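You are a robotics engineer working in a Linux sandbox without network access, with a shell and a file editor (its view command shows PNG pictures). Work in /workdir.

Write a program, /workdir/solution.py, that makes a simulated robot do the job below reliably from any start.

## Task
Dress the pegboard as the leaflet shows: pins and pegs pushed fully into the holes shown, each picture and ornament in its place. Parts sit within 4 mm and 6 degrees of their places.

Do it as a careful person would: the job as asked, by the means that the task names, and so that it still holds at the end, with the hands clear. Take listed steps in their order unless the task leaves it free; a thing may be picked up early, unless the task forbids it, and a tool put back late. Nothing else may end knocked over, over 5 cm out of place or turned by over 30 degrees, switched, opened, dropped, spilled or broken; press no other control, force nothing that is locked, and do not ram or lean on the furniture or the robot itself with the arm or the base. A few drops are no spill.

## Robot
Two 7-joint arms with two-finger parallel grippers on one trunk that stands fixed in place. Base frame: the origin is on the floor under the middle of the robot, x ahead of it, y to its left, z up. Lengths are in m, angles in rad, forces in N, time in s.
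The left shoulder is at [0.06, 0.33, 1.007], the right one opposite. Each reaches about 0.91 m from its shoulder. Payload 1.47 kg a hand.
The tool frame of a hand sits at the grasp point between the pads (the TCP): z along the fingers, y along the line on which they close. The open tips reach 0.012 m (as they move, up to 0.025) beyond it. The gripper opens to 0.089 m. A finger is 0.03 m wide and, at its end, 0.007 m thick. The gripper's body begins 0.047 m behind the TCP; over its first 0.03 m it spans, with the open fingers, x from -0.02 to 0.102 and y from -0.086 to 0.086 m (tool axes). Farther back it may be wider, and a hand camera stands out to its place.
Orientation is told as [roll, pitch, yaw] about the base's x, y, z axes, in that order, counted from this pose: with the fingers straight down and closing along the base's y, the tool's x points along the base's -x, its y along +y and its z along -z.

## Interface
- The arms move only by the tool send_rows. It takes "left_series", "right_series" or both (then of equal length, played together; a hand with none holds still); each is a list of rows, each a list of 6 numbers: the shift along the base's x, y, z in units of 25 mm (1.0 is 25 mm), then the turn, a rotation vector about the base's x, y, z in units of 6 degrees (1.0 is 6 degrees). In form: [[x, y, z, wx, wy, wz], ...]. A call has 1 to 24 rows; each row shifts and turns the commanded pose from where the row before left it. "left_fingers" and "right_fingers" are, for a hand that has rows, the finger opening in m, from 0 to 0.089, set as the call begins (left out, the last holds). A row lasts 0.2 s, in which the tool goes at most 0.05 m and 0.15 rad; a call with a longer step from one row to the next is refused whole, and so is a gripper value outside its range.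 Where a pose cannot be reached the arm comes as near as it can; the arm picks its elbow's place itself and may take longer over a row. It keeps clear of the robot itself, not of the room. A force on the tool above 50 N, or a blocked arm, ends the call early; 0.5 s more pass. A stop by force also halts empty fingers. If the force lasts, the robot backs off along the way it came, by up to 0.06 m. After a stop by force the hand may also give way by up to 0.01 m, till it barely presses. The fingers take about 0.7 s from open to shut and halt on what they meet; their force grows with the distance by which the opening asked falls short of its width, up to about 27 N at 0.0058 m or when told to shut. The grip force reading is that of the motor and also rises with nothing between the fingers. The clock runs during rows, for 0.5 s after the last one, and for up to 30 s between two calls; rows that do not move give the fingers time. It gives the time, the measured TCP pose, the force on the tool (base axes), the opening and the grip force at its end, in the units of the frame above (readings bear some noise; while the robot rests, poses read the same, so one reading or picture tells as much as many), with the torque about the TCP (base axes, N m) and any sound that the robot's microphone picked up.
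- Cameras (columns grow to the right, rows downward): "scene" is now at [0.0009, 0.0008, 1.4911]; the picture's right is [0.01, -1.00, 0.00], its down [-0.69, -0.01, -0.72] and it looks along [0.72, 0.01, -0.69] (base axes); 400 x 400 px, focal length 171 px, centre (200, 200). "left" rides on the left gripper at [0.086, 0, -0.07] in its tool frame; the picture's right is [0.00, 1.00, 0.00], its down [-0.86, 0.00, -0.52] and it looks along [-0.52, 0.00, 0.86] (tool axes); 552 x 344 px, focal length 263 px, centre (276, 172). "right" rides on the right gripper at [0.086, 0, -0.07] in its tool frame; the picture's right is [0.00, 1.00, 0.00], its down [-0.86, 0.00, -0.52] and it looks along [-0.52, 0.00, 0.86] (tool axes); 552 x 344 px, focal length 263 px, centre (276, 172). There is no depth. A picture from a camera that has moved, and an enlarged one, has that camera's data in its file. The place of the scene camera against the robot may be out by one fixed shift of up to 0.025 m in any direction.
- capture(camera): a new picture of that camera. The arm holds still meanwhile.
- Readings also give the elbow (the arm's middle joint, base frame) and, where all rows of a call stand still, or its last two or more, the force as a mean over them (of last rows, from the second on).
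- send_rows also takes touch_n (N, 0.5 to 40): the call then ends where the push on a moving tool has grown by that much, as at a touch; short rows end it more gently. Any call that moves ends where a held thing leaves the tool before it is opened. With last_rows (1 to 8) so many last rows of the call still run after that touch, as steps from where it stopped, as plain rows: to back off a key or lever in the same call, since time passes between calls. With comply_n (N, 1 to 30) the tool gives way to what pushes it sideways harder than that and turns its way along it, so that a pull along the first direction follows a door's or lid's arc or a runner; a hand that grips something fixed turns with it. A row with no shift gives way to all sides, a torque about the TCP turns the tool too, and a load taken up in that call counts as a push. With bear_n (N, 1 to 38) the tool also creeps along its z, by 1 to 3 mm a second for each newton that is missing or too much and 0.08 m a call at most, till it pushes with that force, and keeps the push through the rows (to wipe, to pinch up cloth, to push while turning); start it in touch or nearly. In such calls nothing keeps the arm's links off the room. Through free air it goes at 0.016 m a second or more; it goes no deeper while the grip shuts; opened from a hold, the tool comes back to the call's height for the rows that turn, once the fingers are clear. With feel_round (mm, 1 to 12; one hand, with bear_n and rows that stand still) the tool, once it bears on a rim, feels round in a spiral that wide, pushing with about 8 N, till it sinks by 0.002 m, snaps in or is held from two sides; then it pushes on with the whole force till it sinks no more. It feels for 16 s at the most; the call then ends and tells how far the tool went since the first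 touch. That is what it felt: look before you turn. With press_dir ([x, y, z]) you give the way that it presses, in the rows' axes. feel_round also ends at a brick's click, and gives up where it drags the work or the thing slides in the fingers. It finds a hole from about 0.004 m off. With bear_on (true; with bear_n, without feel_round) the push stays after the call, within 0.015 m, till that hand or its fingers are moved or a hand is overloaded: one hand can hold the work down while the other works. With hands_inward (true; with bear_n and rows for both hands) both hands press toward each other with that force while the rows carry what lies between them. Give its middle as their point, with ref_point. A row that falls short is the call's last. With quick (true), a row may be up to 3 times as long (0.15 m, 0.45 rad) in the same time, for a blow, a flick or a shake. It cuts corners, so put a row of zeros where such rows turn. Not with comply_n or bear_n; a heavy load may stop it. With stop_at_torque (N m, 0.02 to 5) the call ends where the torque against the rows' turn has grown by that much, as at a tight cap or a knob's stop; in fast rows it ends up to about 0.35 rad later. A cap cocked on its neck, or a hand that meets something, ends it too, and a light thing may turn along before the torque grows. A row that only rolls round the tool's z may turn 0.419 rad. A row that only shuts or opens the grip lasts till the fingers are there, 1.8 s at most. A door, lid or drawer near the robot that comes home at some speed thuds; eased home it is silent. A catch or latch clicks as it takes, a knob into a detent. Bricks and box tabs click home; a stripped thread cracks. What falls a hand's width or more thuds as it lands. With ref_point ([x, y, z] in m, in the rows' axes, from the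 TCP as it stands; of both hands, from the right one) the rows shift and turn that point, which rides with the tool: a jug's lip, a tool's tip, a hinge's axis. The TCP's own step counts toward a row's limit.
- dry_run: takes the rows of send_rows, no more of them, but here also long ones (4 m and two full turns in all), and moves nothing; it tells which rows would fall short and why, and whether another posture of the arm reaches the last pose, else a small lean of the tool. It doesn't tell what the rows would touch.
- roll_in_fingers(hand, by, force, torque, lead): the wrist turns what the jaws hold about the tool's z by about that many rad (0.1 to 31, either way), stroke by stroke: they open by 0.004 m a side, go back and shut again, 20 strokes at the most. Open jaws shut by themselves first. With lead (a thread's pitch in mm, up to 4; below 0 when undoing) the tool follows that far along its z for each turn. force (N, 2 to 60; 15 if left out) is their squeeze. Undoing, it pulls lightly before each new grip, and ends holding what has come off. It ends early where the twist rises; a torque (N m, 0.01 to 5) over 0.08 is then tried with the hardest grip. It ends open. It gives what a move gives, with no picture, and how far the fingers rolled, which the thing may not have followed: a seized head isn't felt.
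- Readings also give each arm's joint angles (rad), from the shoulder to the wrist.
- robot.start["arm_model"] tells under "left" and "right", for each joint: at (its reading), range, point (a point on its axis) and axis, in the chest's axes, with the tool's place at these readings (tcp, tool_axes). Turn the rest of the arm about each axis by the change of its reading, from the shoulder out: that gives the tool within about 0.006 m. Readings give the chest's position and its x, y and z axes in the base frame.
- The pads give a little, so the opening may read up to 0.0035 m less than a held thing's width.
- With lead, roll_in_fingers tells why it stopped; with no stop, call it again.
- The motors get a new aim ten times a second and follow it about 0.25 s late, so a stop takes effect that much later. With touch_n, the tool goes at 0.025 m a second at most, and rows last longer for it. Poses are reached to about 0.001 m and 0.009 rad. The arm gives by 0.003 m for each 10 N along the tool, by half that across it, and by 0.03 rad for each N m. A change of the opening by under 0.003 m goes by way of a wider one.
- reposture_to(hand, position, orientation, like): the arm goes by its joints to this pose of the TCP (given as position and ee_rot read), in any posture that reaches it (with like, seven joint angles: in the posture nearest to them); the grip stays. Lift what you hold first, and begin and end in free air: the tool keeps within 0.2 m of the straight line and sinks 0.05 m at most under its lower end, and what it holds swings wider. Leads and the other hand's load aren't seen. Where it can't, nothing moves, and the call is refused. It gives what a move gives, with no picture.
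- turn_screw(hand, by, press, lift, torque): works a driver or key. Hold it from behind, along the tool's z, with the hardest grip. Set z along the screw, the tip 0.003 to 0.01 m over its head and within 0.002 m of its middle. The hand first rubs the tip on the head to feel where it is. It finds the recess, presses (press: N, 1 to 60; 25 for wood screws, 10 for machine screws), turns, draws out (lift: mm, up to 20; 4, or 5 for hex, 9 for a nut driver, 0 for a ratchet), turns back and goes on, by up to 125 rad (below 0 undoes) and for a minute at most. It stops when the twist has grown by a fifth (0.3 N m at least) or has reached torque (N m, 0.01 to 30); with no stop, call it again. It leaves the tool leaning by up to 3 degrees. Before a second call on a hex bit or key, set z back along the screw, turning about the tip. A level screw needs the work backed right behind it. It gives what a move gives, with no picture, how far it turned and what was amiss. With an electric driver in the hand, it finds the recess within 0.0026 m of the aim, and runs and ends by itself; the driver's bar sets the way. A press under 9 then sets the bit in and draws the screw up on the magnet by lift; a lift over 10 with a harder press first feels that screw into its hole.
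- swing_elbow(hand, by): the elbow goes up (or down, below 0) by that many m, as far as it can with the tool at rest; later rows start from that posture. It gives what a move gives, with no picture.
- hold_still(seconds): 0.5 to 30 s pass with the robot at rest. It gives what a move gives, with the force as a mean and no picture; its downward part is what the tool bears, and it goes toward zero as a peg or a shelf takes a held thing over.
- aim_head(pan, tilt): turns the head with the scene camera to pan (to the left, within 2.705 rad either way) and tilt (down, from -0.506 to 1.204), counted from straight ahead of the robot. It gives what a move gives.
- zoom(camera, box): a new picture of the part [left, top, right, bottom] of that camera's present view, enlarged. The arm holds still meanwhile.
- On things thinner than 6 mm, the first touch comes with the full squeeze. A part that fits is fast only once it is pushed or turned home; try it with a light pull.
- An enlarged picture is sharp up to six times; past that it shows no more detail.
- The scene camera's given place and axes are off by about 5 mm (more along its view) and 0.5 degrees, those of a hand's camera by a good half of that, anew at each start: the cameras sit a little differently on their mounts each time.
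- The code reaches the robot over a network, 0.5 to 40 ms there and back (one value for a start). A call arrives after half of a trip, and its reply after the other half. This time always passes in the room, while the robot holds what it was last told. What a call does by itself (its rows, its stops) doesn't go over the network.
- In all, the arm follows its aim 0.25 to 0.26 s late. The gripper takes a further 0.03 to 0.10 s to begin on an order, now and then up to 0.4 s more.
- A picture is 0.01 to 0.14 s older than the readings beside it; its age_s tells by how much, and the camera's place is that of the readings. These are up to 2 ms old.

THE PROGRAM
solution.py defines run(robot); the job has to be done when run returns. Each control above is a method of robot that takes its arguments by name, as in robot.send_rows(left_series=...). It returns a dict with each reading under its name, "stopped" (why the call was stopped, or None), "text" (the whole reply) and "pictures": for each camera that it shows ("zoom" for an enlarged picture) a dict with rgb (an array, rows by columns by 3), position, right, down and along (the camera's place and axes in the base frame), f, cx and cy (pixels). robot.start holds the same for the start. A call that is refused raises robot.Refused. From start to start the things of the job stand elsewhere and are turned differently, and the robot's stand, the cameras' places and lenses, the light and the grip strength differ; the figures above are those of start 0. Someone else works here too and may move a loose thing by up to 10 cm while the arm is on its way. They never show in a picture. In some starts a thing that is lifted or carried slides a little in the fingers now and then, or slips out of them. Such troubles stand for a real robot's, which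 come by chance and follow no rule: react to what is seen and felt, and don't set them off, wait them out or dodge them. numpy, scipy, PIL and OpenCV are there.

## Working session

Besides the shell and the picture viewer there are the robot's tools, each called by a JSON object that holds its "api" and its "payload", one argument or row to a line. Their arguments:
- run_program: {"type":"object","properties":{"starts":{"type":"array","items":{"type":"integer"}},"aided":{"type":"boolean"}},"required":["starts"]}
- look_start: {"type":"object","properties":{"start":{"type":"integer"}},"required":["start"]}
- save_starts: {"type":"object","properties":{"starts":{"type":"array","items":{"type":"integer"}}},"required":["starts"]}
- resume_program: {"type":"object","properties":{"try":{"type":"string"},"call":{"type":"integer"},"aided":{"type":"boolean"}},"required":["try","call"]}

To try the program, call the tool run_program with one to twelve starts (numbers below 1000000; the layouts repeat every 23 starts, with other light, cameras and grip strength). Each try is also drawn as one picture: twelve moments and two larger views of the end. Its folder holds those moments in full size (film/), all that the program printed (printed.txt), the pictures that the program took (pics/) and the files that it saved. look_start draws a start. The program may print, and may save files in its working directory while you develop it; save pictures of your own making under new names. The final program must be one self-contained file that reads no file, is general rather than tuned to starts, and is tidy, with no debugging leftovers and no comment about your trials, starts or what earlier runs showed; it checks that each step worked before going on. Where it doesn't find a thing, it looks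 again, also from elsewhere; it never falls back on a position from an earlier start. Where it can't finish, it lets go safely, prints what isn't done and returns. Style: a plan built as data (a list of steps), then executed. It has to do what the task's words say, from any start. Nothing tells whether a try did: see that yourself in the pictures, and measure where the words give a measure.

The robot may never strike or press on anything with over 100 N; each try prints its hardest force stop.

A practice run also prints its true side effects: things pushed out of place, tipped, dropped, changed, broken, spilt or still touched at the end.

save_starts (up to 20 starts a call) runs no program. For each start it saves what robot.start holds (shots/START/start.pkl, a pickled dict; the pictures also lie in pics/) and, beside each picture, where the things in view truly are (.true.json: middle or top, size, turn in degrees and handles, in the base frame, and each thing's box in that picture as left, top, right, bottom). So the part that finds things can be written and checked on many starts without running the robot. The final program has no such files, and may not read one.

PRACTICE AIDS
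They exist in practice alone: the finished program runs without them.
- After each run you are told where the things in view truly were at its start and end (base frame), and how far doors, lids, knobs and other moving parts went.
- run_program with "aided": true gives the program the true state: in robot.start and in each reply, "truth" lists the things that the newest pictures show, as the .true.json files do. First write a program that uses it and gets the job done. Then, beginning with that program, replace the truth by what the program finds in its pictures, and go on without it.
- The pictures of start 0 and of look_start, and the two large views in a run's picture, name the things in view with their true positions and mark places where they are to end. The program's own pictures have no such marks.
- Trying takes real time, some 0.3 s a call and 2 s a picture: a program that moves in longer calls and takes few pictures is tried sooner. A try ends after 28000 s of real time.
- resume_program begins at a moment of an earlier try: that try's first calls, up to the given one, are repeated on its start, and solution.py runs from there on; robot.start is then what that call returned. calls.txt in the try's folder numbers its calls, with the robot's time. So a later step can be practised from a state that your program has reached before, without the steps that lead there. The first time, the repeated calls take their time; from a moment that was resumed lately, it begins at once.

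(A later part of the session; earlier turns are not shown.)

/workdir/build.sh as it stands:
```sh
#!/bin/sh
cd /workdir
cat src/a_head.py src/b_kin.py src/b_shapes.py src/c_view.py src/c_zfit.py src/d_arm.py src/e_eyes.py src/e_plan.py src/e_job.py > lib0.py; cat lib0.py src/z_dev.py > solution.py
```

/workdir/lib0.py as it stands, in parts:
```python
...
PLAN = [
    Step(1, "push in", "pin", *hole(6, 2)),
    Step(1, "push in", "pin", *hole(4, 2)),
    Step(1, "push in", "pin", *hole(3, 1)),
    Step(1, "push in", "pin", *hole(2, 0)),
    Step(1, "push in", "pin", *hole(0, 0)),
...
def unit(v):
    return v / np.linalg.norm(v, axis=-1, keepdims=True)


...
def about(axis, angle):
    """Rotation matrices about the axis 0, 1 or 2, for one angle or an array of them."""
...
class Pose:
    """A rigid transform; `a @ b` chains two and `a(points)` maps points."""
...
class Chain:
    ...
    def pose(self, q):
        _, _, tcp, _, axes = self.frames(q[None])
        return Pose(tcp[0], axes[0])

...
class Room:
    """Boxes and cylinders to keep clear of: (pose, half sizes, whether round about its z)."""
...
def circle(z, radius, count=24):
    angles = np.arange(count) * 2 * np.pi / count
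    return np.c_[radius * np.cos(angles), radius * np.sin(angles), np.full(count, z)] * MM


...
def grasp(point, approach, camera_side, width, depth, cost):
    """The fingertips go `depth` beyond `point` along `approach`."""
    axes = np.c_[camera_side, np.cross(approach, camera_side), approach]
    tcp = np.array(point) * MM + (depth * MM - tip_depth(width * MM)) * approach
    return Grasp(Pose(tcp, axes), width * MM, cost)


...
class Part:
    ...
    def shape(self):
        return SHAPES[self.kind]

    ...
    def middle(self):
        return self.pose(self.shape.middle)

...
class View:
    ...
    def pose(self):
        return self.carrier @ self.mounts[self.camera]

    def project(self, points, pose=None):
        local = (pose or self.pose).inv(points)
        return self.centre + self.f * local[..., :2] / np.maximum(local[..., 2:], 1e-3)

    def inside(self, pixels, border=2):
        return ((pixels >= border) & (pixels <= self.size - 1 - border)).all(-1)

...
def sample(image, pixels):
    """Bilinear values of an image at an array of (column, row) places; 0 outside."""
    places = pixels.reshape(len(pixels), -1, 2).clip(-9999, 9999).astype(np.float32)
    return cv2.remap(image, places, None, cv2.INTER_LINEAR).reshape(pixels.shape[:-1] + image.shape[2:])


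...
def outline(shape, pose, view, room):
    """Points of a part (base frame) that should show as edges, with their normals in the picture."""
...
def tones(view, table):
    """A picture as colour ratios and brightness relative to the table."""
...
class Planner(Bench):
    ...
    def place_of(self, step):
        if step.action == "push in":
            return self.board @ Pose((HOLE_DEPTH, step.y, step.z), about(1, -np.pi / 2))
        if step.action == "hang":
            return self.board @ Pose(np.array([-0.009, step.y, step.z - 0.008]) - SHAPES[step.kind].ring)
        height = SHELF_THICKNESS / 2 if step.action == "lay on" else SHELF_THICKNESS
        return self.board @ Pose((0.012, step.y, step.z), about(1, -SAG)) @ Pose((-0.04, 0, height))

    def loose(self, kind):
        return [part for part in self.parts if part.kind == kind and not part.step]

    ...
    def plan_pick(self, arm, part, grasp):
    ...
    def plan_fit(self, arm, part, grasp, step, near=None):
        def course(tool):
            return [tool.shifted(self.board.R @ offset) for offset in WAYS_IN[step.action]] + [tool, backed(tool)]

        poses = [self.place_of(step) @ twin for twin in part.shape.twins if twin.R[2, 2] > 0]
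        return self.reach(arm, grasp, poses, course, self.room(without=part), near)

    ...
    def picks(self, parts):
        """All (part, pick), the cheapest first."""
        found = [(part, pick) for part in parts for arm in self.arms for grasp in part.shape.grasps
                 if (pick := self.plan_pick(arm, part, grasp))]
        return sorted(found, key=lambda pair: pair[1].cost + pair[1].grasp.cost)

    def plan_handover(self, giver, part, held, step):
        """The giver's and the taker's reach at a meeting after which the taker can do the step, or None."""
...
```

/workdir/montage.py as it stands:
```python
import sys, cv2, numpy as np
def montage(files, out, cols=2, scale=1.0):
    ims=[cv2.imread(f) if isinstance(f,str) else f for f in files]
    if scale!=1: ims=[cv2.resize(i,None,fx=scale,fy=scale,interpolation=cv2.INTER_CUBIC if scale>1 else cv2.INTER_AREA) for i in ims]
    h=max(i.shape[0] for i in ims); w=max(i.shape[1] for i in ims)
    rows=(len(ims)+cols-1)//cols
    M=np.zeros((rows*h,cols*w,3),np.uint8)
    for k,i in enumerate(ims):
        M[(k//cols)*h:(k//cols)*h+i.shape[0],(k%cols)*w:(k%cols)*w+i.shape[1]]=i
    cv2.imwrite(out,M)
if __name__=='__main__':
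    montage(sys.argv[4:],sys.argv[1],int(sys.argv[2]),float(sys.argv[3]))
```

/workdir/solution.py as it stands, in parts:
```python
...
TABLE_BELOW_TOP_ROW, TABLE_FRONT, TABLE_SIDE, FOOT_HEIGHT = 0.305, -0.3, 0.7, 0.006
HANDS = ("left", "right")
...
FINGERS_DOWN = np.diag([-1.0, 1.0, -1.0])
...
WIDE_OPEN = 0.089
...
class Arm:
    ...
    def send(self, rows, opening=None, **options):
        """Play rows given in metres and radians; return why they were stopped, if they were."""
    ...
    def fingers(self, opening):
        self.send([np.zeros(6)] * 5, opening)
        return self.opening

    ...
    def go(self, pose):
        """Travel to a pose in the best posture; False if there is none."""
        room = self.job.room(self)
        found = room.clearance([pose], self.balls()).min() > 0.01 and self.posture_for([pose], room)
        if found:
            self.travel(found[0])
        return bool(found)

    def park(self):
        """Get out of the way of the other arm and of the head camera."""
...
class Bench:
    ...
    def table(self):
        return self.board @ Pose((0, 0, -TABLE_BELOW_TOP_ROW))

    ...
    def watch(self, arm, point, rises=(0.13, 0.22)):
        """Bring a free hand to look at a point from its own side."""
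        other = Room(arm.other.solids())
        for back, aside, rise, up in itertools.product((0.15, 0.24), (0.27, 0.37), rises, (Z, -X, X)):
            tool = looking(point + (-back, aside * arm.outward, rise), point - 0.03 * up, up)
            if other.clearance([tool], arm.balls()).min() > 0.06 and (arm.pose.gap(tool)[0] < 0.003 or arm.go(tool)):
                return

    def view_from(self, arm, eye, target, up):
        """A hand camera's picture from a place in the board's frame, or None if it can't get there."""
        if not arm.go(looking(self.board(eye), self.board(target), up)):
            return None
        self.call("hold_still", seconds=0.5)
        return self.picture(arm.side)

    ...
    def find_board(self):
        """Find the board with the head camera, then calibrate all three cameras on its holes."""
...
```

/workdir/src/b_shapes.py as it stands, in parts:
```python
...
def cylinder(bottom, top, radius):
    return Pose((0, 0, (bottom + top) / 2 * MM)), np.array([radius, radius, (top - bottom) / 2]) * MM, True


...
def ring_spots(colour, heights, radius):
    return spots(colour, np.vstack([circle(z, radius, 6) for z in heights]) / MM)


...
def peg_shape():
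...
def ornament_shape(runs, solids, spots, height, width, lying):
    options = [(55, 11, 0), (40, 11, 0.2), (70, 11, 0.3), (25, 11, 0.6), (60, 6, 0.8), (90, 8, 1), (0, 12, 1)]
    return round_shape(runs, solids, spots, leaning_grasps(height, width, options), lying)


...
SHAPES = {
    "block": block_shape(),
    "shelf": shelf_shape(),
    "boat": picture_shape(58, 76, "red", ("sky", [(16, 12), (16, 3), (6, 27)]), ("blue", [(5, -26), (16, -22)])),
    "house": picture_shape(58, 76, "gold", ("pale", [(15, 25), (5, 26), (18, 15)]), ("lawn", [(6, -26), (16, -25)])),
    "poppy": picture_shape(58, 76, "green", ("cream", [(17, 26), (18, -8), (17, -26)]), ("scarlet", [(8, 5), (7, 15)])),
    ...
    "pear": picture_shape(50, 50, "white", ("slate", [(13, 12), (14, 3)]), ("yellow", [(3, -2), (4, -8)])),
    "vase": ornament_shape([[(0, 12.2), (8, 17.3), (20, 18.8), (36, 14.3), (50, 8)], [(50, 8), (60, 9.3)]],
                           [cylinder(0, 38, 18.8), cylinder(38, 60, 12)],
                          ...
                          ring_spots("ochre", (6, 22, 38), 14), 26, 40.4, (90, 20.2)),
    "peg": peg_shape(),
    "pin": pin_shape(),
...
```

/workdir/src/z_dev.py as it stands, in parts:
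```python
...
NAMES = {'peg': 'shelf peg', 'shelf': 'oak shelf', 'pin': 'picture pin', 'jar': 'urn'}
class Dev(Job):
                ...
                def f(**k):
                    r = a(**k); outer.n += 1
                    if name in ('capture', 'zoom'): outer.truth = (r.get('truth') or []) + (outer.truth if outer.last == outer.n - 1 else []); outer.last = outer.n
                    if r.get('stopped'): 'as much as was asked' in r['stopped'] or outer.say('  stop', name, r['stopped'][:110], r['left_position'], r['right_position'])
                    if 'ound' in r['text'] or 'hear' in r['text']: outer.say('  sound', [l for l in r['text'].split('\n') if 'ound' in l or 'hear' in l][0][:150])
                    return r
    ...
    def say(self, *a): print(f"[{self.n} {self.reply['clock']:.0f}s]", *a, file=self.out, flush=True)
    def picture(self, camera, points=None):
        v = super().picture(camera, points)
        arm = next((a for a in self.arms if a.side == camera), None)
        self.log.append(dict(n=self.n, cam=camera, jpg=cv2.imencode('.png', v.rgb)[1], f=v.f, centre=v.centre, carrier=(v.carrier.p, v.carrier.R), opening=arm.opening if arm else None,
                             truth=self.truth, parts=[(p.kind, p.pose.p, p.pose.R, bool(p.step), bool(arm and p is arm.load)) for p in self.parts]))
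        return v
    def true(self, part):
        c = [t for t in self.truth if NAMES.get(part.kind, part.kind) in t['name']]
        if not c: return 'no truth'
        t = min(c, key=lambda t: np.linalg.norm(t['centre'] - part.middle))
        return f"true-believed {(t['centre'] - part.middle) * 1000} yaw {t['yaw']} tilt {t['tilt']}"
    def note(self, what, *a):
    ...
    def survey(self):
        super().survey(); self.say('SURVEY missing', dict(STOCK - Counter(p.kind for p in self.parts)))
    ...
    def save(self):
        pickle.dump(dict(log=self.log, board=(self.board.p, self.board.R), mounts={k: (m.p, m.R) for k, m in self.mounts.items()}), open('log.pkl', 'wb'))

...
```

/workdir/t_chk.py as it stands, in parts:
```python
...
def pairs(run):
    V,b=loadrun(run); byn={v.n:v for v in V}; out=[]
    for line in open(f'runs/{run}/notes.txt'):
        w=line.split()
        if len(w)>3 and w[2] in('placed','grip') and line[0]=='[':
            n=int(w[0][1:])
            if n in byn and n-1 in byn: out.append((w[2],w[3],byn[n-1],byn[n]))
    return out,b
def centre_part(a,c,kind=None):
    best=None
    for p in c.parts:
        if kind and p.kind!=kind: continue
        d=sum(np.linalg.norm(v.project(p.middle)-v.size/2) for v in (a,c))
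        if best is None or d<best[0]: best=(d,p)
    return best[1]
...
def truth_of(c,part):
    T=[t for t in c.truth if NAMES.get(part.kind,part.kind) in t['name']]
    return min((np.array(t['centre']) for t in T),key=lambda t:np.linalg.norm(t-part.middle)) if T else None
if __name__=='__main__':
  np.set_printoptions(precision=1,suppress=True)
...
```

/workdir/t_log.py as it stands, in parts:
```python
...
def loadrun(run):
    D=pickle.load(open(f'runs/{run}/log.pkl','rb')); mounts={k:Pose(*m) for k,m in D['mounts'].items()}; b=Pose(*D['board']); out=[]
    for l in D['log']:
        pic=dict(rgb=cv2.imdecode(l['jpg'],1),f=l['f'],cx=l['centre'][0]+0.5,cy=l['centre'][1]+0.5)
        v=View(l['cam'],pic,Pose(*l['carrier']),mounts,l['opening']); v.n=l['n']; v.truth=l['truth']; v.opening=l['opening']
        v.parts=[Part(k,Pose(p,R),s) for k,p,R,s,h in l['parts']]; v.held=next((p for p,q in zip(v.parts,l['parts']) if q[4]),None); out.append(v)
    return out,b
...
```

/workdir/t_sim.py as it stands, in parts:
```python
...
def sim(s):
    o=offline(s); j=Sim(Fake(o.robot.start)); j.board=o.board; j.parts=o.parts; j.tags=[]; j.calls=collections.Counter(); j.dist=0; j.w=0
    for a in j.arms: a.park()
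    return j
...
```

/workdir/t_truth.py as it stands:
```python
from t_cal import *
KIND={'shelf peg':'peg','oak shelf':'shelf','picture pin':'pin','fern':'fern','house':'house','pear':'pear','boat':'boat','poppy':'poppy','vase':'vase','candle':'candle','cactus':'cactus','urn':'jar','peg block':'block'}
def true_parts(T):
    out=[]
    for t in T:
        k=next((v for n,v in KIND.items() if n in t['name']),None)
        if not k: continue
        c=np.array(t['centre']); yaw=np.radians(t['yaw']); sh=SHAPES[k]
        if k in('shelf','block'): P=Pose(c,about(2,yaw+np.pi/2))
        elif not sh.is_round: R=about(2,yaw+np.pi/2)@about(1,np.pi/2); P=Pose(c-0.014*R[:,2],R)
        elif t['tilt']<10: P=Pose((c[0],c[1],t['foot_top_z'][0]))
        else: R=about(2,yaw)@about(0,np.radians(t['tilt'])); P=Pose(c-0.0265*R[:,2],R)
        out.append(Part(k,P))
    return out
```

View /workdir/v/a.png

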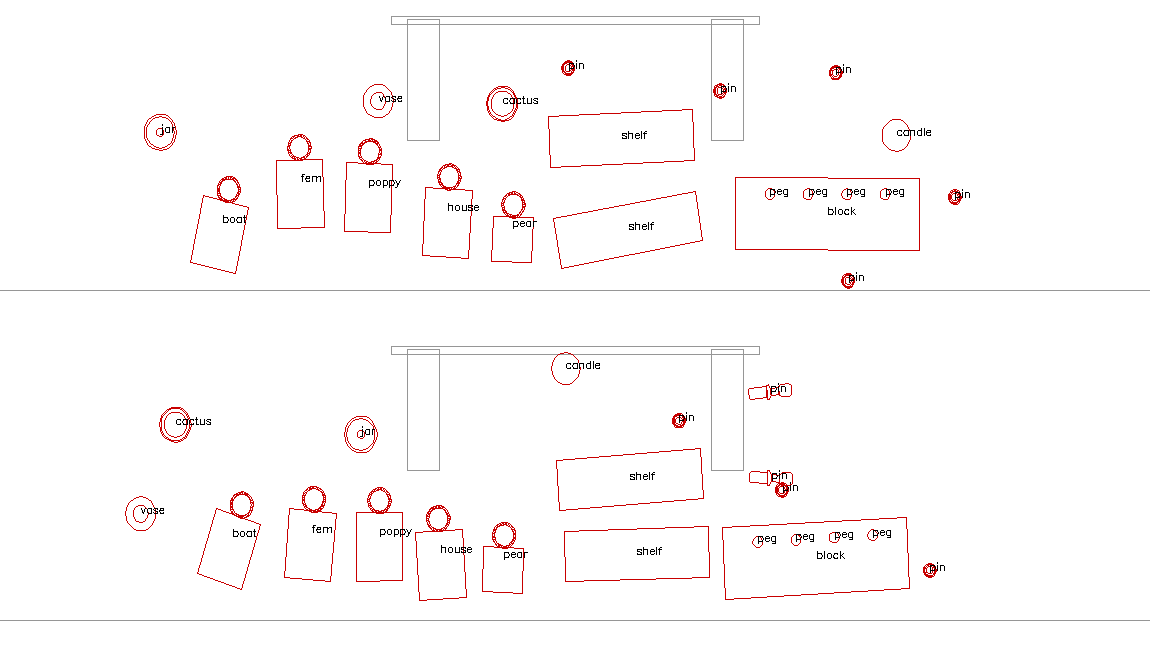

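```bash
cd /workdir && cat > t_l3.py <<'E'
from t_sim import *
j=sim(3)
for step in PLAN[:14]+[PLAN[15]]:
    p=j.loose(step.kind)[-1] if step.kind!='shelf' else min(j.loose('shelf'),key=lambda p:p.middle[0]); p.step=step; p.pose=j.place_of(step)
step=PLAN[14]; parts=j.loose('shelf'); part=parts[0]
for g in part.shape.grasps:
    print(np.round(g.pose.p*1000),g.pose.R[:,0].round(),[(f and round(f.cost,1)) for a in j.arms for f in [j.plan_fit(a,part,g,step)]],[(f and round(f.cost,1)) for a in j.arms for f in [j.plan_pick(a,part,g)]])
for name in ('plan_fetch','plan_shift','plan_clearing','plan_drag'):
    t=time.time(); r=getattr(j,name)(step,parts); print(name,r and r[0].kind,time.time()-t)
for part,pick in j.picks(parts)[:4]:
    t=time.time(); print(pick.arm.side,pick.grasp.pose.p,pick.grasp.pose.R[:,0],bool(j.plan_handover(pick.arm,part,pick.grasp,step)),time.time()-t)
E
OMP_NUM_THREADS=1 python t_l3.py
```

```text
[  0.  52. -16.] [0. 1. 0.] [None, None] [None, None]
[  0.  52. -16.] [-0. -1. -0.] [None, None] [None, None]
[ 0. 52. 16.] [0. 1. 0.] [None, None] [np.float64(0.7), np.float64(1.7)]
[ 0. 52. 16.] [-0. -1. -0.] [None, None] [np.float64(0.4), np.float64(1.4)]
[  0. -52. -16.] [0. 1. 0.] [None, None] [None, None]
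[  0. -52. -16.] [-0. -1. -0.] [None, None] [None, None]
[  0. -52.  16.] [0. 1. 0.] [None, None] [np.float64(0.4), np.float64(1.4)]
[  0. -52.  16.] [-0. -1. -0.] [None, None] [np.float64(0.7), np.float64(1.7)]
[-29.   0.   0.] [0. 1. 0.] [np.float64(1.8), None] [None, None]
[-29.   0.   0.] [-0. -1. -0.] [np.float64(2.1), None] [None, None]
[-29.  20.   0.] [0. 1. 0.] [np.float64(2.0), None] [None, None]
[-29.  20.   0.] [-0. -1. -0.] [np.float64(2.2), None] [None, None]
[-29. -20.   0.] [0. 1. 0.] [None, None] [None, None]
[-29. -20.   0.] [-0. -1. -0.] [None, None] [None, None]
[-29.  38.   0.] [0. 1. 0.] [np.float64(2.0), None] [None, None]
[-29.  38.   0.] [-0. -1. -0.] [np.float64(2.1), None] [None, None]
[-29. -38.   0.] [0. 1. 0.] [None, None] [None, None]
[-29. -38.   0.] [-0. -1. -0.] [None, None] [None, None]
plan_fetch None 3.4841623306274414
plan_shift None 75.35917520523071
plan_clearing None 11.145482540130615
plan_drag shelf 16.73862051963806
left [0.     0.052  0.0157] [-0. -1. -0.] False 0.45384764671325684
left [ 0.     -0.052   0.0157] [0. 1. 0.] False 0.4541778564453125
left [0.     0.052  0.0157] [0. 1. 0.] False 0.4012885093688965
left [ 0.     -0.052   0.0157] [-0. -1. -0.] False 0.43693113327026367
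```

```bash
cd /workdir && cat > t_prof.py <<'E'
"""Rectified side views of round parts at their true pose, with the model's profile and a mm grid."""
from t_chk import *
def rect(v,part,t,axis,S=7):
    base=t-axis*MID[part.kind]; ray=unit(t-v.pose.p); side=unit(np.cross(ray,axis)); up=np.cross(side,ray)
    a,h=np.meshgrid(np.arange(-26*S,26*S)/S,np.arange(70*S,-14*S,-1)/S)
    c=up@axis
    P=base+a[...,None]*1e-3*side+h[...,None]*1e-3*axis
    im=sample(v.rgb,v.project(P))[:,:,::-1]; im=np.ascontiguousarray((im.astype(float)*1.5).clip(0,255).astype(np.uint8))
    pose=Pose(base,np.c_[side,np.cross(axis,side),axis]); pts,_=outline(part.shape,pose,v,Room([(Pose((9,9,9)),np.ones(3)*.01,False)]))
    n=np.cross(side,axis); d=pts-v.pose.p; q=v.pose.p+d*(((base-v.pose.p)@n)/(d@n))[:,None]
    for x,y in zip((q-base)@side*1e3,(q-base)@axis*1e3): cv2.circle(im,(int(round((x+26)*S)),int(round((70-y)*S))),1,(0,0,255),-1)
    for z in range(0,70,10): cv2.line(im,(0,(70-z)*S),(12,(70-z)*S),(255,255,0)); 
    cv2.putText(im,f'{np.degrees(np.arcsin(-ray@axis)):.0f}',(3,15),0,0.5,(255,255,0)); return im
MID={'vase':0.030,'candle':0.02425,'cactus':0.030,'jar':0.026}
if __name__=='__main__':
    best={}
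    for run in sys.argv[1:]:
        P,b=pairs(run)
        for what,kind,a,c in P:
            if what=='placed' and kind in MID:
                part=centre_part(a,c,kind); t=truth_of(c,part); axis=about(1,-0.05)@Z
                if t is None: continue
                for v in (a,c):
                    el=abs(unit(t-v.pose.p)@axis)
                    if el<best.get(kind,(9,))[0] and v.inside(v.project(t),100): best[kind]=(el,rect(v,part,t,axis))
    cv2.imwrite('v/a.png',np.hstack([best[k][1] for k in ('vase','cactus','jar')]))
E
python t_prof.py 021_start10 021_start4 021_start7
```

```text
(no output)
```

View /workdir/v/a.png

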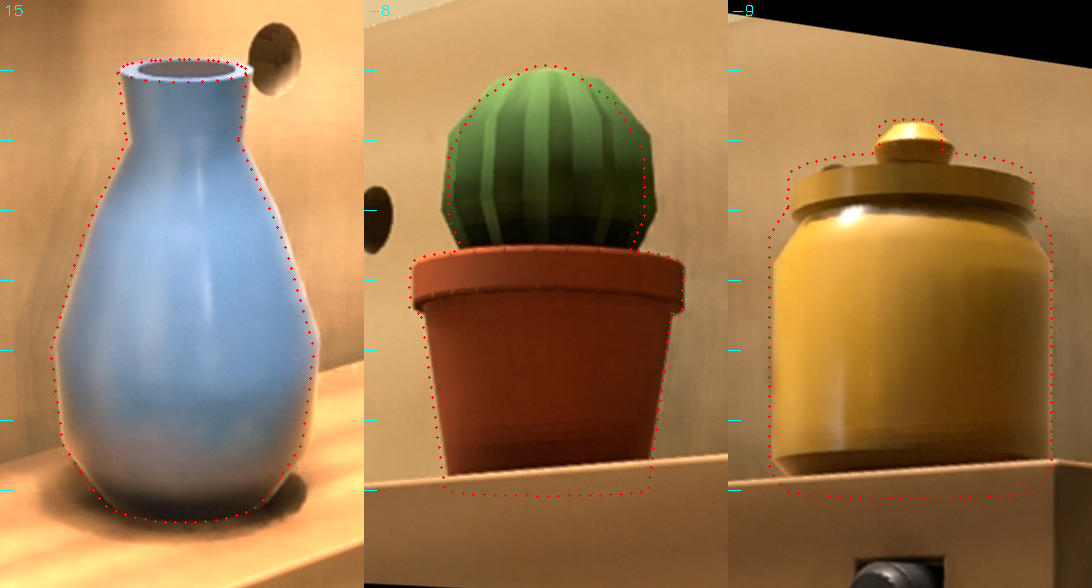

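```bash
cd /workdir && python - <<'E'
def sub(path, old, new):
    s=open(path).read(); assert s.count(old)==1,(path,old,s.count(old)); open(path,'w').write(s.replace(old,new))
p='src/b_shapes.py'
s=open(p).read()
a=s.index('    "vase": ornament_shape'); b=s.index('    "peg": peg_shape()')
s=s[:a]+'''    "vase": ornament_shape([[(0, 12.2), (8, 17.4), (21, 19), (38, 13.8), (50, 8)], [(50, 8), (60, 9.4)]],
                           [cylinder(0, 38, 19), cylinder(38, 60, 12)],
                           ring_spots("blue", (10, 22), 13) + ring_spots("blue", (48,), 5), 22, 38, (100, 17)),
    "candle": ornament_shape([[(0, 17.8), (46, 17.8)], [(48.5, 0.5), (53.5, 0.5)], [(46, 17.8), (48.5, 16.5)]],
                             [cylinder(0, 54, 18)], ring_spots("wax", (6, 24, 43), 13)
                             + ring_spots("not wax", (4, 24, 44), 32), 30, 35.5, (90, 17.8)),
    "cactus": ornament_shape([[(0, 14), (26, 17.7)], [(26, 19.5), (32, 19.5)],
                              [(32, 12), (41, 15.3), (51, 14.5), (58, 7.5), (60, 1)]],
                             [cylinder(0, 32, 19.5), cylinder(32, 60, 15)],
                             ring_spots("clay", (8, 18), 13) + ring_spots("leaf", (47,), 8), 27, 39, (80, 18.5)),
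    "jar": ornament_shape([[(0, 17.5), (3.5, 20), (33, 20), (39, 16)], [(39, 17.3), (43, 17.3), (45.5, 4)],
                           [(45.5, 4), (49, 5.6), (52, 3.2)]], [cylinder(0, 52, 20.2)],
                          ring_spots("ochre", (6, 22, 38), 14), 26, 40.2, (90, 20)),
'''+s[b:]
open(p,'w').write(s)
sub('src/z_dev.py','''        return f"true-believed {(t['centre'] - part.middle) * 1000}''','''        return f"true-believed {(t['centre'] - part.middle + (part.kind == 'candle') * 0.0025 * part.pose.R[:, 2]) * 1000}''')
E
./build.sh
cat > src/x_drop.py <<'E'

def run(robot):
    j = Dev(robot); rng = np.random.default_rng(int(robot.start['left_position'][0] * 1e4)); tags = []
    def tag(name, views):
        for l in j.log[-views:]: l['tag'] = name
    try:
        j.find_board(); j.survey(); j.step = PLAN[0]
        kinds = ['pin', 'pin', 'peg', 'shelf'] + list(rng.choice(['pear', 'boat', 'house', 'fern', 'poppy'], 3, replace=False)) + list(rng.choice(['vase', 'candle', 'cactus', 'jar'], 2, replace=False))
        dropped = []
        for kind in rng.permutation(kinds):
            try:
                picks = j.picks(j.loose(kind)[:2])
                if not picks: continue
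                part, pick = picks[0]; arm = pick.arm; j.pick(part, pick)
                for _ in range(30):
                    R = about(2, rng.uniform(-0.6, 0.6)) @ about(1, -rng.uniform(0, 1.9)) @ FINGERS_DOWN @ about(2, np.pi * rng.integers(2))
                    if arm.go(Pose(j.table((rng.uniform(-0.19, -0.09), arm.outward * rng.uniform(-0.1, 0.4), rng.uniform(0.1, 0.2))), R)): break
                arm.load = None; j.parts.remove(part); arm.fingers(WIDE_OPEN); dropped.append(kind); arm.park()
            except Setback as e:
                j.say(e)
                for arm in j.arms:
                    arm.load = None; arm.fingers(WIDE_OPEN); arm.send([[0, 0, 0.02, 0, 0, 0]] * 5)
        keep = list(j.parts); j.parts = []; j.say(dropped)
        n = len(j.log); j.survey(); tag('survey', len(j.log) - n)
        T = {}
        for l in j.log[n:]:
            for t in l['truth']: T[(t['name'], *np.round(t['centre'], 3))] = t
        j.parts = []
        for arm in j.arms:
            for y in arm.outward * np.array([0.1, 0.4]):
                if j.view_from(arm, (-0.36, y, -0.06), (-0.1, y, -TABLE_BELOW_TOP_ROW), Z): tag('front', 1)
            arm.park()
        for t in T.values():
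            c = np.array(t['centre']); kind = next((k for k in SHAPES if NAMES.get(k, k) in t['name']), None)
            if kind not in dropped or c[2] < 0.7 or any(p.kind == kind and np.linalg.norm(p.middle - c) < (0.004 if p.shape.is_round else 0.016) for p in keep): continue
            box = c + 0.075 * np.vstack([np.eye(3), -np.eye(3)])
            for rises in ((0.26, 0.2), (0.14, 0.2)):
                for arm in j.arms: j.watch(arm, c, rises)
                for side in HANDS: j.picture(side, box)
                tag(('close', kind, t), 2)
            for arm in j.arms: arm.park()
    except Exception:
        j.say(traceback.format_exc()); print(traceback.format_exc()[-600:])
    finally:
        j.save()
E
cat solution.py src/x_drop.py > v/tmp.py && mv v/tmp.py solution.py
```

```text
(no output)
```

{"api": "run_program", "payload": {
  "starts": [24,27,33],
  "aided": true
}}

```text
start 24: the program ran to its end; ended at 472 s after 261 calls; force stops 0; side effects: none; picture: runs/022_start24/film.png
truly, at the start (base frame, m): black shelf peg middle [0.612, -0.313, 0.794], turned -90.0 degrees; black shelf peg middle [0.612, -0.361, 0.794], turned -90.0 degrees; black shelf peg middle [0.612, -0.409, 0.794], turned -90.0 degrees; black shelf peg middle [0.612, -0.457, 0.794], turned -90.0 degrees; little oak shelf middle [0.552, -0.158, 0.749], turned -88.0 degrees; little oak shelf middle [0.739, -0.064, 0.749], turned -79.0 degrees; brass picture pin middle [0.716, -0.384, 0.766], turned 112.0 degrees; black-framed fern miniature middle [0.591, 0.276, 0.748], turned -91.0 degrees; brass picture pin middle [0.525, 0.002, 0.766], turned -135.0 degrees; gold-framed house miniature middle [0.587, 0.074, 0.748], turned -91.0 degrees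; brass picture pin middle [0.75, -0.188, 0.766], turned 77.0 degrees; white-framed pear miniature middle [0.613, -0.016, 0.748], turned -97.0 degrees; brass picture pin middle [0.53, -0.357, 0.766], turned -5.0 degrees; red-framed boat miniature middle [0.659, 0.361, 0.748], turned -89.0 degrees; brass picture pin middle [0.529, -0.455, 0.766], turned -136.0 degrees; green-framed poppy miniature middle [0.581, 0.189, 0.748], turned -88.0 degrees
truly, at the end (base frame, m): black shelf peg middle [0.728, -0.354, 0.746], turned 137.0 degrees; little oak shelf middle [0.596, 0.021, 0.768], turned 121.0 degrees; little oak shelf middle [0.739, -0.064, 0.749], turned -79.0 degrees; black-framed fern miniature middle [0.753, 0.365, 0.748], turned 104.0 degrees; brass picture pin middle [0.62, -0.093, 0.748], turned 61.0 degrees; gold-framed house miniature middle [0.757, 0.182, 0.748], turned -108.0 degrees; brass picture pin middle [0.75, -0.188, 0.766], turned 77.0 degrees; white-framed pear miniature middle [0.595, 0.007, 0.748], turned -105.0 degrees; red-framed boat miniature middle [0.656, 0.361, 0.75], turned -89.0 degrees; green-framed poppy miniature middle [0.717, 0.22, 0.766], turned 115.0 degrees; little blue vase middle [0.651, 0.475, 0.77], turned 48.0 degrees; little cream candle middle [0.679, -0.449, 0.764], turned -126.0 degrees; little potted cactus middle [0.644, -0.027, 0.794], turned -54.0 degrees; little yellow urn middle [0.75, 0.07, 0.766], turned -5.0 degrees; peg block middle [0.59, -0.385, 0.754], turned -90.0 degrees
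)
    ~~~~~~~~~~^^^^^^^^^
  File "solution.py", line 1093, in swing
    self.swing(goal, depth + 1)
    ~~~~~~~~~~^^^^^^^^^^^^^^^^^
  File "solution.py", line 1093, in swing
    self.swing(goal, depth + 1)
    ~~~~~~~~~~^^^^^^^^^^^^^^^^^
  File "solution.py", line 1092, in swing
    self.swing((start + goal) / 2, depth + 1)
    ~~~~~~~~~~^^^^^^^^^^^^^^^^^^^^^^^^^^^^^^^
  File "solution.py", line 1091, in swing
    raise Setback(f"the {self.side} arm cannot change its posture: {refusal}") from None
<run_path>.Setback: the left arm cannot change its posture: it found no way there; nothing moved

start 27: the program ran to its end; ended at 555 s after 309 calls; force stops 0; side effects: pb pin4 on the floor; picture: runs/022_start27/film.png
truly, at the start (base frame, m): black shelf peg middle [0.632, -0.306, 0.794], turned -88.0 degrees; black shelf peg middle [0.634, -0.354, 0.794], turned -88.0 degrees; black shelf peg middle [0.636, -0.402, 0.794], turned -88.0 degrees; black shelf peg middle [0.638, -0.45, 0.794], turned -88.0 degrees; little oak shelf middle [0.589, -0.13, 0.749], turned -90.0 degrees; little oak shelf middle [0.667, -0.129, 0.749], turned -91.0 degrees; brass picture pin middle [0.659, -0.007, 0.766], turned 176.0 degrees; black-framed fern miniature middle [0.627, 0.268, 0.748], turned -89.0 degrees; brass picture pin middle [0.691, -0.431, 0.766], turned 46.0 degrees; gold-framed house miniature middle [0.592, 0.086, 0.748], turned -102.0 degrees; brass picture pin middle [0.757, -0.198, 0.766], turned 43.0 degrees; white-framed pear miniature middle [0.705, 0.047, 0.748], turned -86.0 degrees; brass picture pin middle [0.604, -0.533, 0.766], turned 39.0 degrees; red-framed boat miniature middle [0.582, 0.343, 0.748], turned -89.0 degrees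; brass picture pin middle [0.704, -0.317, 0.766], turned -11.0 degrees; green-framed poppy miniature middle [0.614, 0.179, 0.748], turned -80.0 degrees
truly, at the end (base frame, m): black shelf peg middle [0.681, -0.387, 0.762], turned 61.0 degrees; black shelf peg middle [0.634, -0.354, 0.794], turned -87.0 degrees; black shelf peg middle [0.633, -0.405, 0.794], turned -88.0 degrees; black shelf peg middle [0.638, -0.45, 0.794], turned -87.0 degrees; little oak shelf middle [0.711, -0.107, 0.766], turned 148.0 degrees; little oak shelf middle [0.668, -0.129, 0.749], turned -92.0 degrees; brass picture pin middle [0.659, -0.007, 0.766], turned 176.0 degrees; black-framed fern miniature middle [0.703, 0.242, 0.748], turned -21.0 degrees; brass picture pin middle [0.691, -0.431, 0.766], turned 46.0 degrees; gold-framed house miniature middle [0.592, 0.086, 0.748], turned -102.0 degrees; brass picture pin middle [0.757, -0.198, 0.766], turned 43.0 degrees; white-framed pear miniature middle [0.744, 0.011, 0.748], turned -87.0 degrees; brass picture pin middle [0.728, -0.134, 0.748], turned 0.0 degrees; red-framed boat miniature middle [0.581, 0.343, 0.748], turned -89.0 degrees; green-framed poppy miniature middle [0.671, 0.349, 0.748], turned -37.0 degrees; little blue vase middle [0.67, 0.425, 0.77], turned -101.0 degrees

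start 33: the program ran to its end; ended at 594 s after 321 calls; force stops 0; side effects: none; picture: runs/022_start33/film.png
truly, at the start (base frame, m): black shelf peg middle [0.607, -0.238, 0.794], turned -89.0 degrees; black shelf peg middle [0.608, -0.286, 0.794], turned -89.0 degrees; black shelf peg middle [0.609, -0.334, 0.794], turned -89.0 degrees; black shelf peg middle [0.61, -0.382, 0.794], turned -89.0 degrees; little oak shelf middle [0.577, -0.077, 0.749], turned -89.0 degrees; little oak shelf middle [0.683, -0.035, 0.749], turned -93.0 degrees; brass picture pin middle [0.729, -0.165, 0.772], turned 121.0 degrees; black-framed fern miniature middle [0.619, 0.361, 0.748], turned -92.0 degrees; brass picture pin middle [0.671, -0.242, 0.766], turned 7.0 degrees; gold-framed house miniature middle [0.584, 0.18, 0.748], turned -86.0 degrees; brass picture pin middle [0.713, -0.312, 0.766], turned -20.0 degrees; white-framed pear miniature middle [0.577, 0.089, 0.748], turned -119.0 degrees; brass picture pin middle [0.659, -0.184, 0.766], turned -51.0 degrees; red-framed boat miniature middle [0.69, 0.468, 0.748], turned -89.0 degrees; brass picture pin middle [0.515, -0.432, 0.766], turned 127.0 degrees; green-framed poppy miniature middle [0.601, 0.285, 0.748], turned -89.0 degrees
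truly, at the end (base frame, m): black shelf peg middle [0.698, 0.178, 0.746], turned 70.0 degrees; black shelf peg middle [0.609, -0.334, 0.794], turned -89.0 degrees; black shelf peg middle [0.609, -0.382, 0.794], turned -89.0 degrees; little oak shelf middle [0.642, 0.252, 0.762], turned -161.0 degrees; little oak shelf middle [0.682, -0.036, 0.749], turned -93.0 degrees; black-framed fern miniature middle [0.752, 0.219, 0.754], turned -82.0 degrees; gold-framed house miniature middle [0.582, 0.177, 0.748], turned -87.0 degrees; brass picture pin middle [0.713, -0.312, 0.766], turned -20.0 degrees; white-framed pear miniature middle [0.708, 0.24, 0.772], turned 44.0 degrees; brass picture pin middle [0.601, -0.088, 0.748], turned 68.0 degrees; red-framed boat miniature middle [0.69, 0.468, 0.748], turned -89.0 degrees; brass picture pin middle [0.515, -0.432, 0.766], turned 127.0 degrees; green-framed poppy miniature middle [0.597, 0.284, 0.748], turned -89.0 degrees; little blue vase middle [0.741, 0.375, 0.77], turned 124.0 degrees; little cream candle middle [0.765, -0.332, 0.764], turned 16.0 degrees; little potted cactus middle [0.78, -0.058, 0.76], turned 160.0 degrees
```

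```bash
cd /workdir && sed -i 's/v.truth=l\[.truth.\];/v.truth=l["truth"]; v.tag=l.get("tag");/' t_log.py && grep -h "stop\|\['\|np.str\|SURVEY\|cannot" runs/022_start*/notes.txt | cut -c1-170; python - <<'E'
from t_log import *
ims=[]
for run in ('022_start24','022_start27','022_start33'):
    V,b=loadrun(run); C=[v for v in V if isinstance(v.tag,tuple)]
    for v in C[::4]:
        im=np.ascontiguousarray(v.rgb[:,100:452,::-1]); cv2.putText(im,f"{run[-2:]} {v.n} {v.tag[1]} {v.tag[2]['tilt']}",(3,25),0,0.9,(255,255,0),2); ims.append(im)
montage(ims,'v/a.png',6,0.55)
E
```

```text
[56 83s] SURVEY missing {}
[202 359s] [np.str_('pin'), np.str_('house'), np.str_('peg'), np.str_('shelf'), np.str_('poppy'), np.str_('fern'), np.str_('pin'), np.str_('jar'), np.str_('cactus')]
[223 381s] SURVEY missing {'pear': 1, 'poppy': 1, 'peg': 1, 'shelf': 1, 'cactus': 1}
    raise Setback(f"the {self.side} arm cannot change its posture: {refusal}") from None
<run_path>.Setback: the left arm cannot change its posture: it found no way there; nothing moved
[56 80s] SURVEY missing {}
[205 342s] [np.str_('poppy'), np.str_('pin'), np.str_('pin'), np.str_('peg'), np.str_('cactus'), np.str_('shelf'), np.str_('jar'), np.str_('fern')]
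[226 364s] SURVEY missing {'pin': 2, 'poppy': 1}
[56 81s] SURVEY missing {}
[209 360s] [np.str_('fern'), np.str_('pin'), np.str_('shelf'), np.str_('pin'), np.str_('peg'), np.str_('jar'), np.str_('cactus'), np.str_('pear')]
[230 384s] SURVEY missing {'pear': 1, 'jar': 1}
```

View /workdir/v/a.png

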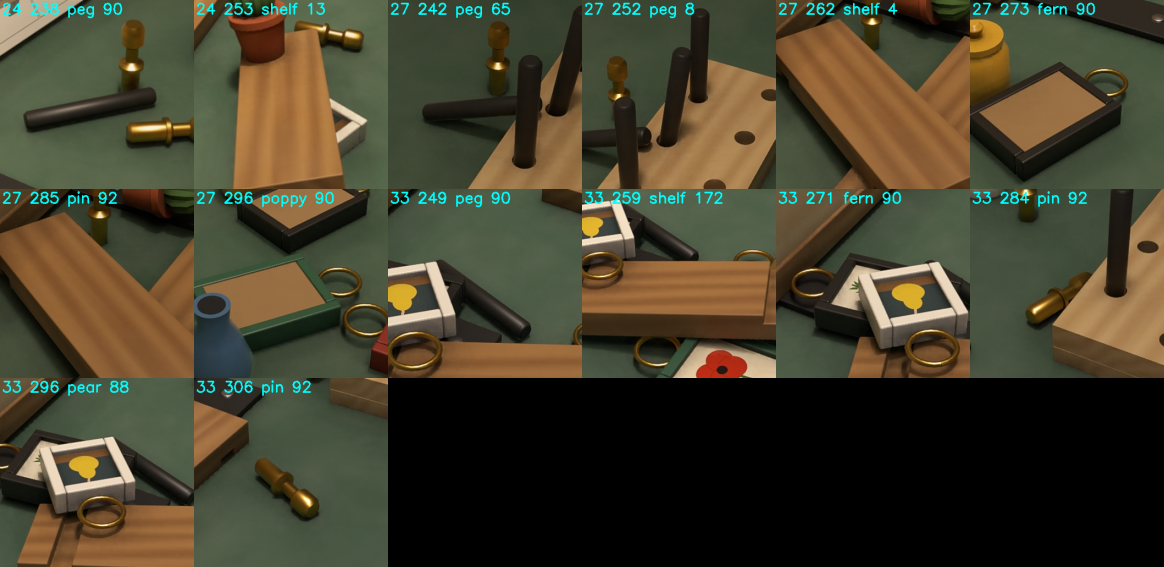

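```bash
cd /workdir && python - <<'E'
from t_log import *
V,b=loadrun('022_start27'); table=b@Pose((0,0,-TABLE_BELOW_TOP_ROW))
for v in V:
    if isinstance(v.tag,tuple) and v.tag[1] in('fern','poppy'):
        t=v.tag[2]; im=tones(v,table); print(v.n,v.camera,t['centre'],sample(im,v.project(np.array([t['centre']])+0.006*Z)).round(2))
print(t)
for run in ('022_start24','022_start27','022_start33'):
    V,b=loadrun(run); T={}
    for v in V:
        if v.tag=='survey':
            for t in v.truth: T[(t['name'],*np.round(t['centre'],3))]=t
    print(run,len(T),[(t['name'].split()[-1],t['tilt']) for t in T.values() if 'little' in t['name']])
V,b=loadrun('022_start33'); v=[v for v in V if v.n in(259,260,264,265,266,267)]; print([x.n for x in v])
V2,_=loadrun('022_start27'); montage([np.ascontiguousarray(x.rgb[:,:,::-1]) for x in v[:2]+[x for x in V2 if x.n in(273,274)]],'v/a.png',2,1)
E
```

```text
273 left [0.703, 0.242, 0.748] [[ 0.45 -0.18  0.33]]
274 right [0.703, 0.242, 0.748] [[ 0.45 -0.18  0.34]]
279 left [0.703, 0.242, 0.748] [[ 0.44 -0.18  0.37]]
280 right [0.703, 0.242, 0.748] [[ 0.45 -0.18  0.39]]
296 left [0.671, 0.349, 0.748] [[ 0.45 -0.2   0.34]]
297 right [0.671, 0.349, 0.748] [[ 0.46 -0.17  0.38]]
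303 left [0.671, 0.349, 0.748] [[ 0.44 -0.19  0.37]]
304 right [0.671, 0.349, 0.748] [[ 0.44 -0.18  0.41]]
{'name': 'green-framed poppy miniature', 'centre': [0.671, 0.349, 0.748], 'size': [0.058, 0.016, 0.104], 'yaw': -37.0, 'tilt': 90, 'foot_top_z': [0.74, 0.756]}
022_start24 18 [('shelf', 13), ('shelf', 0), ('vase', 0), ('candle', 0)]
022_start27 17 [('shelf', 4), ('shelf', 0), ('vase', 0)]
022_start33 17 [('shelf', 172), ('shelf', 0), ('vase', 0)]
[259, 260, 265, 266]
```

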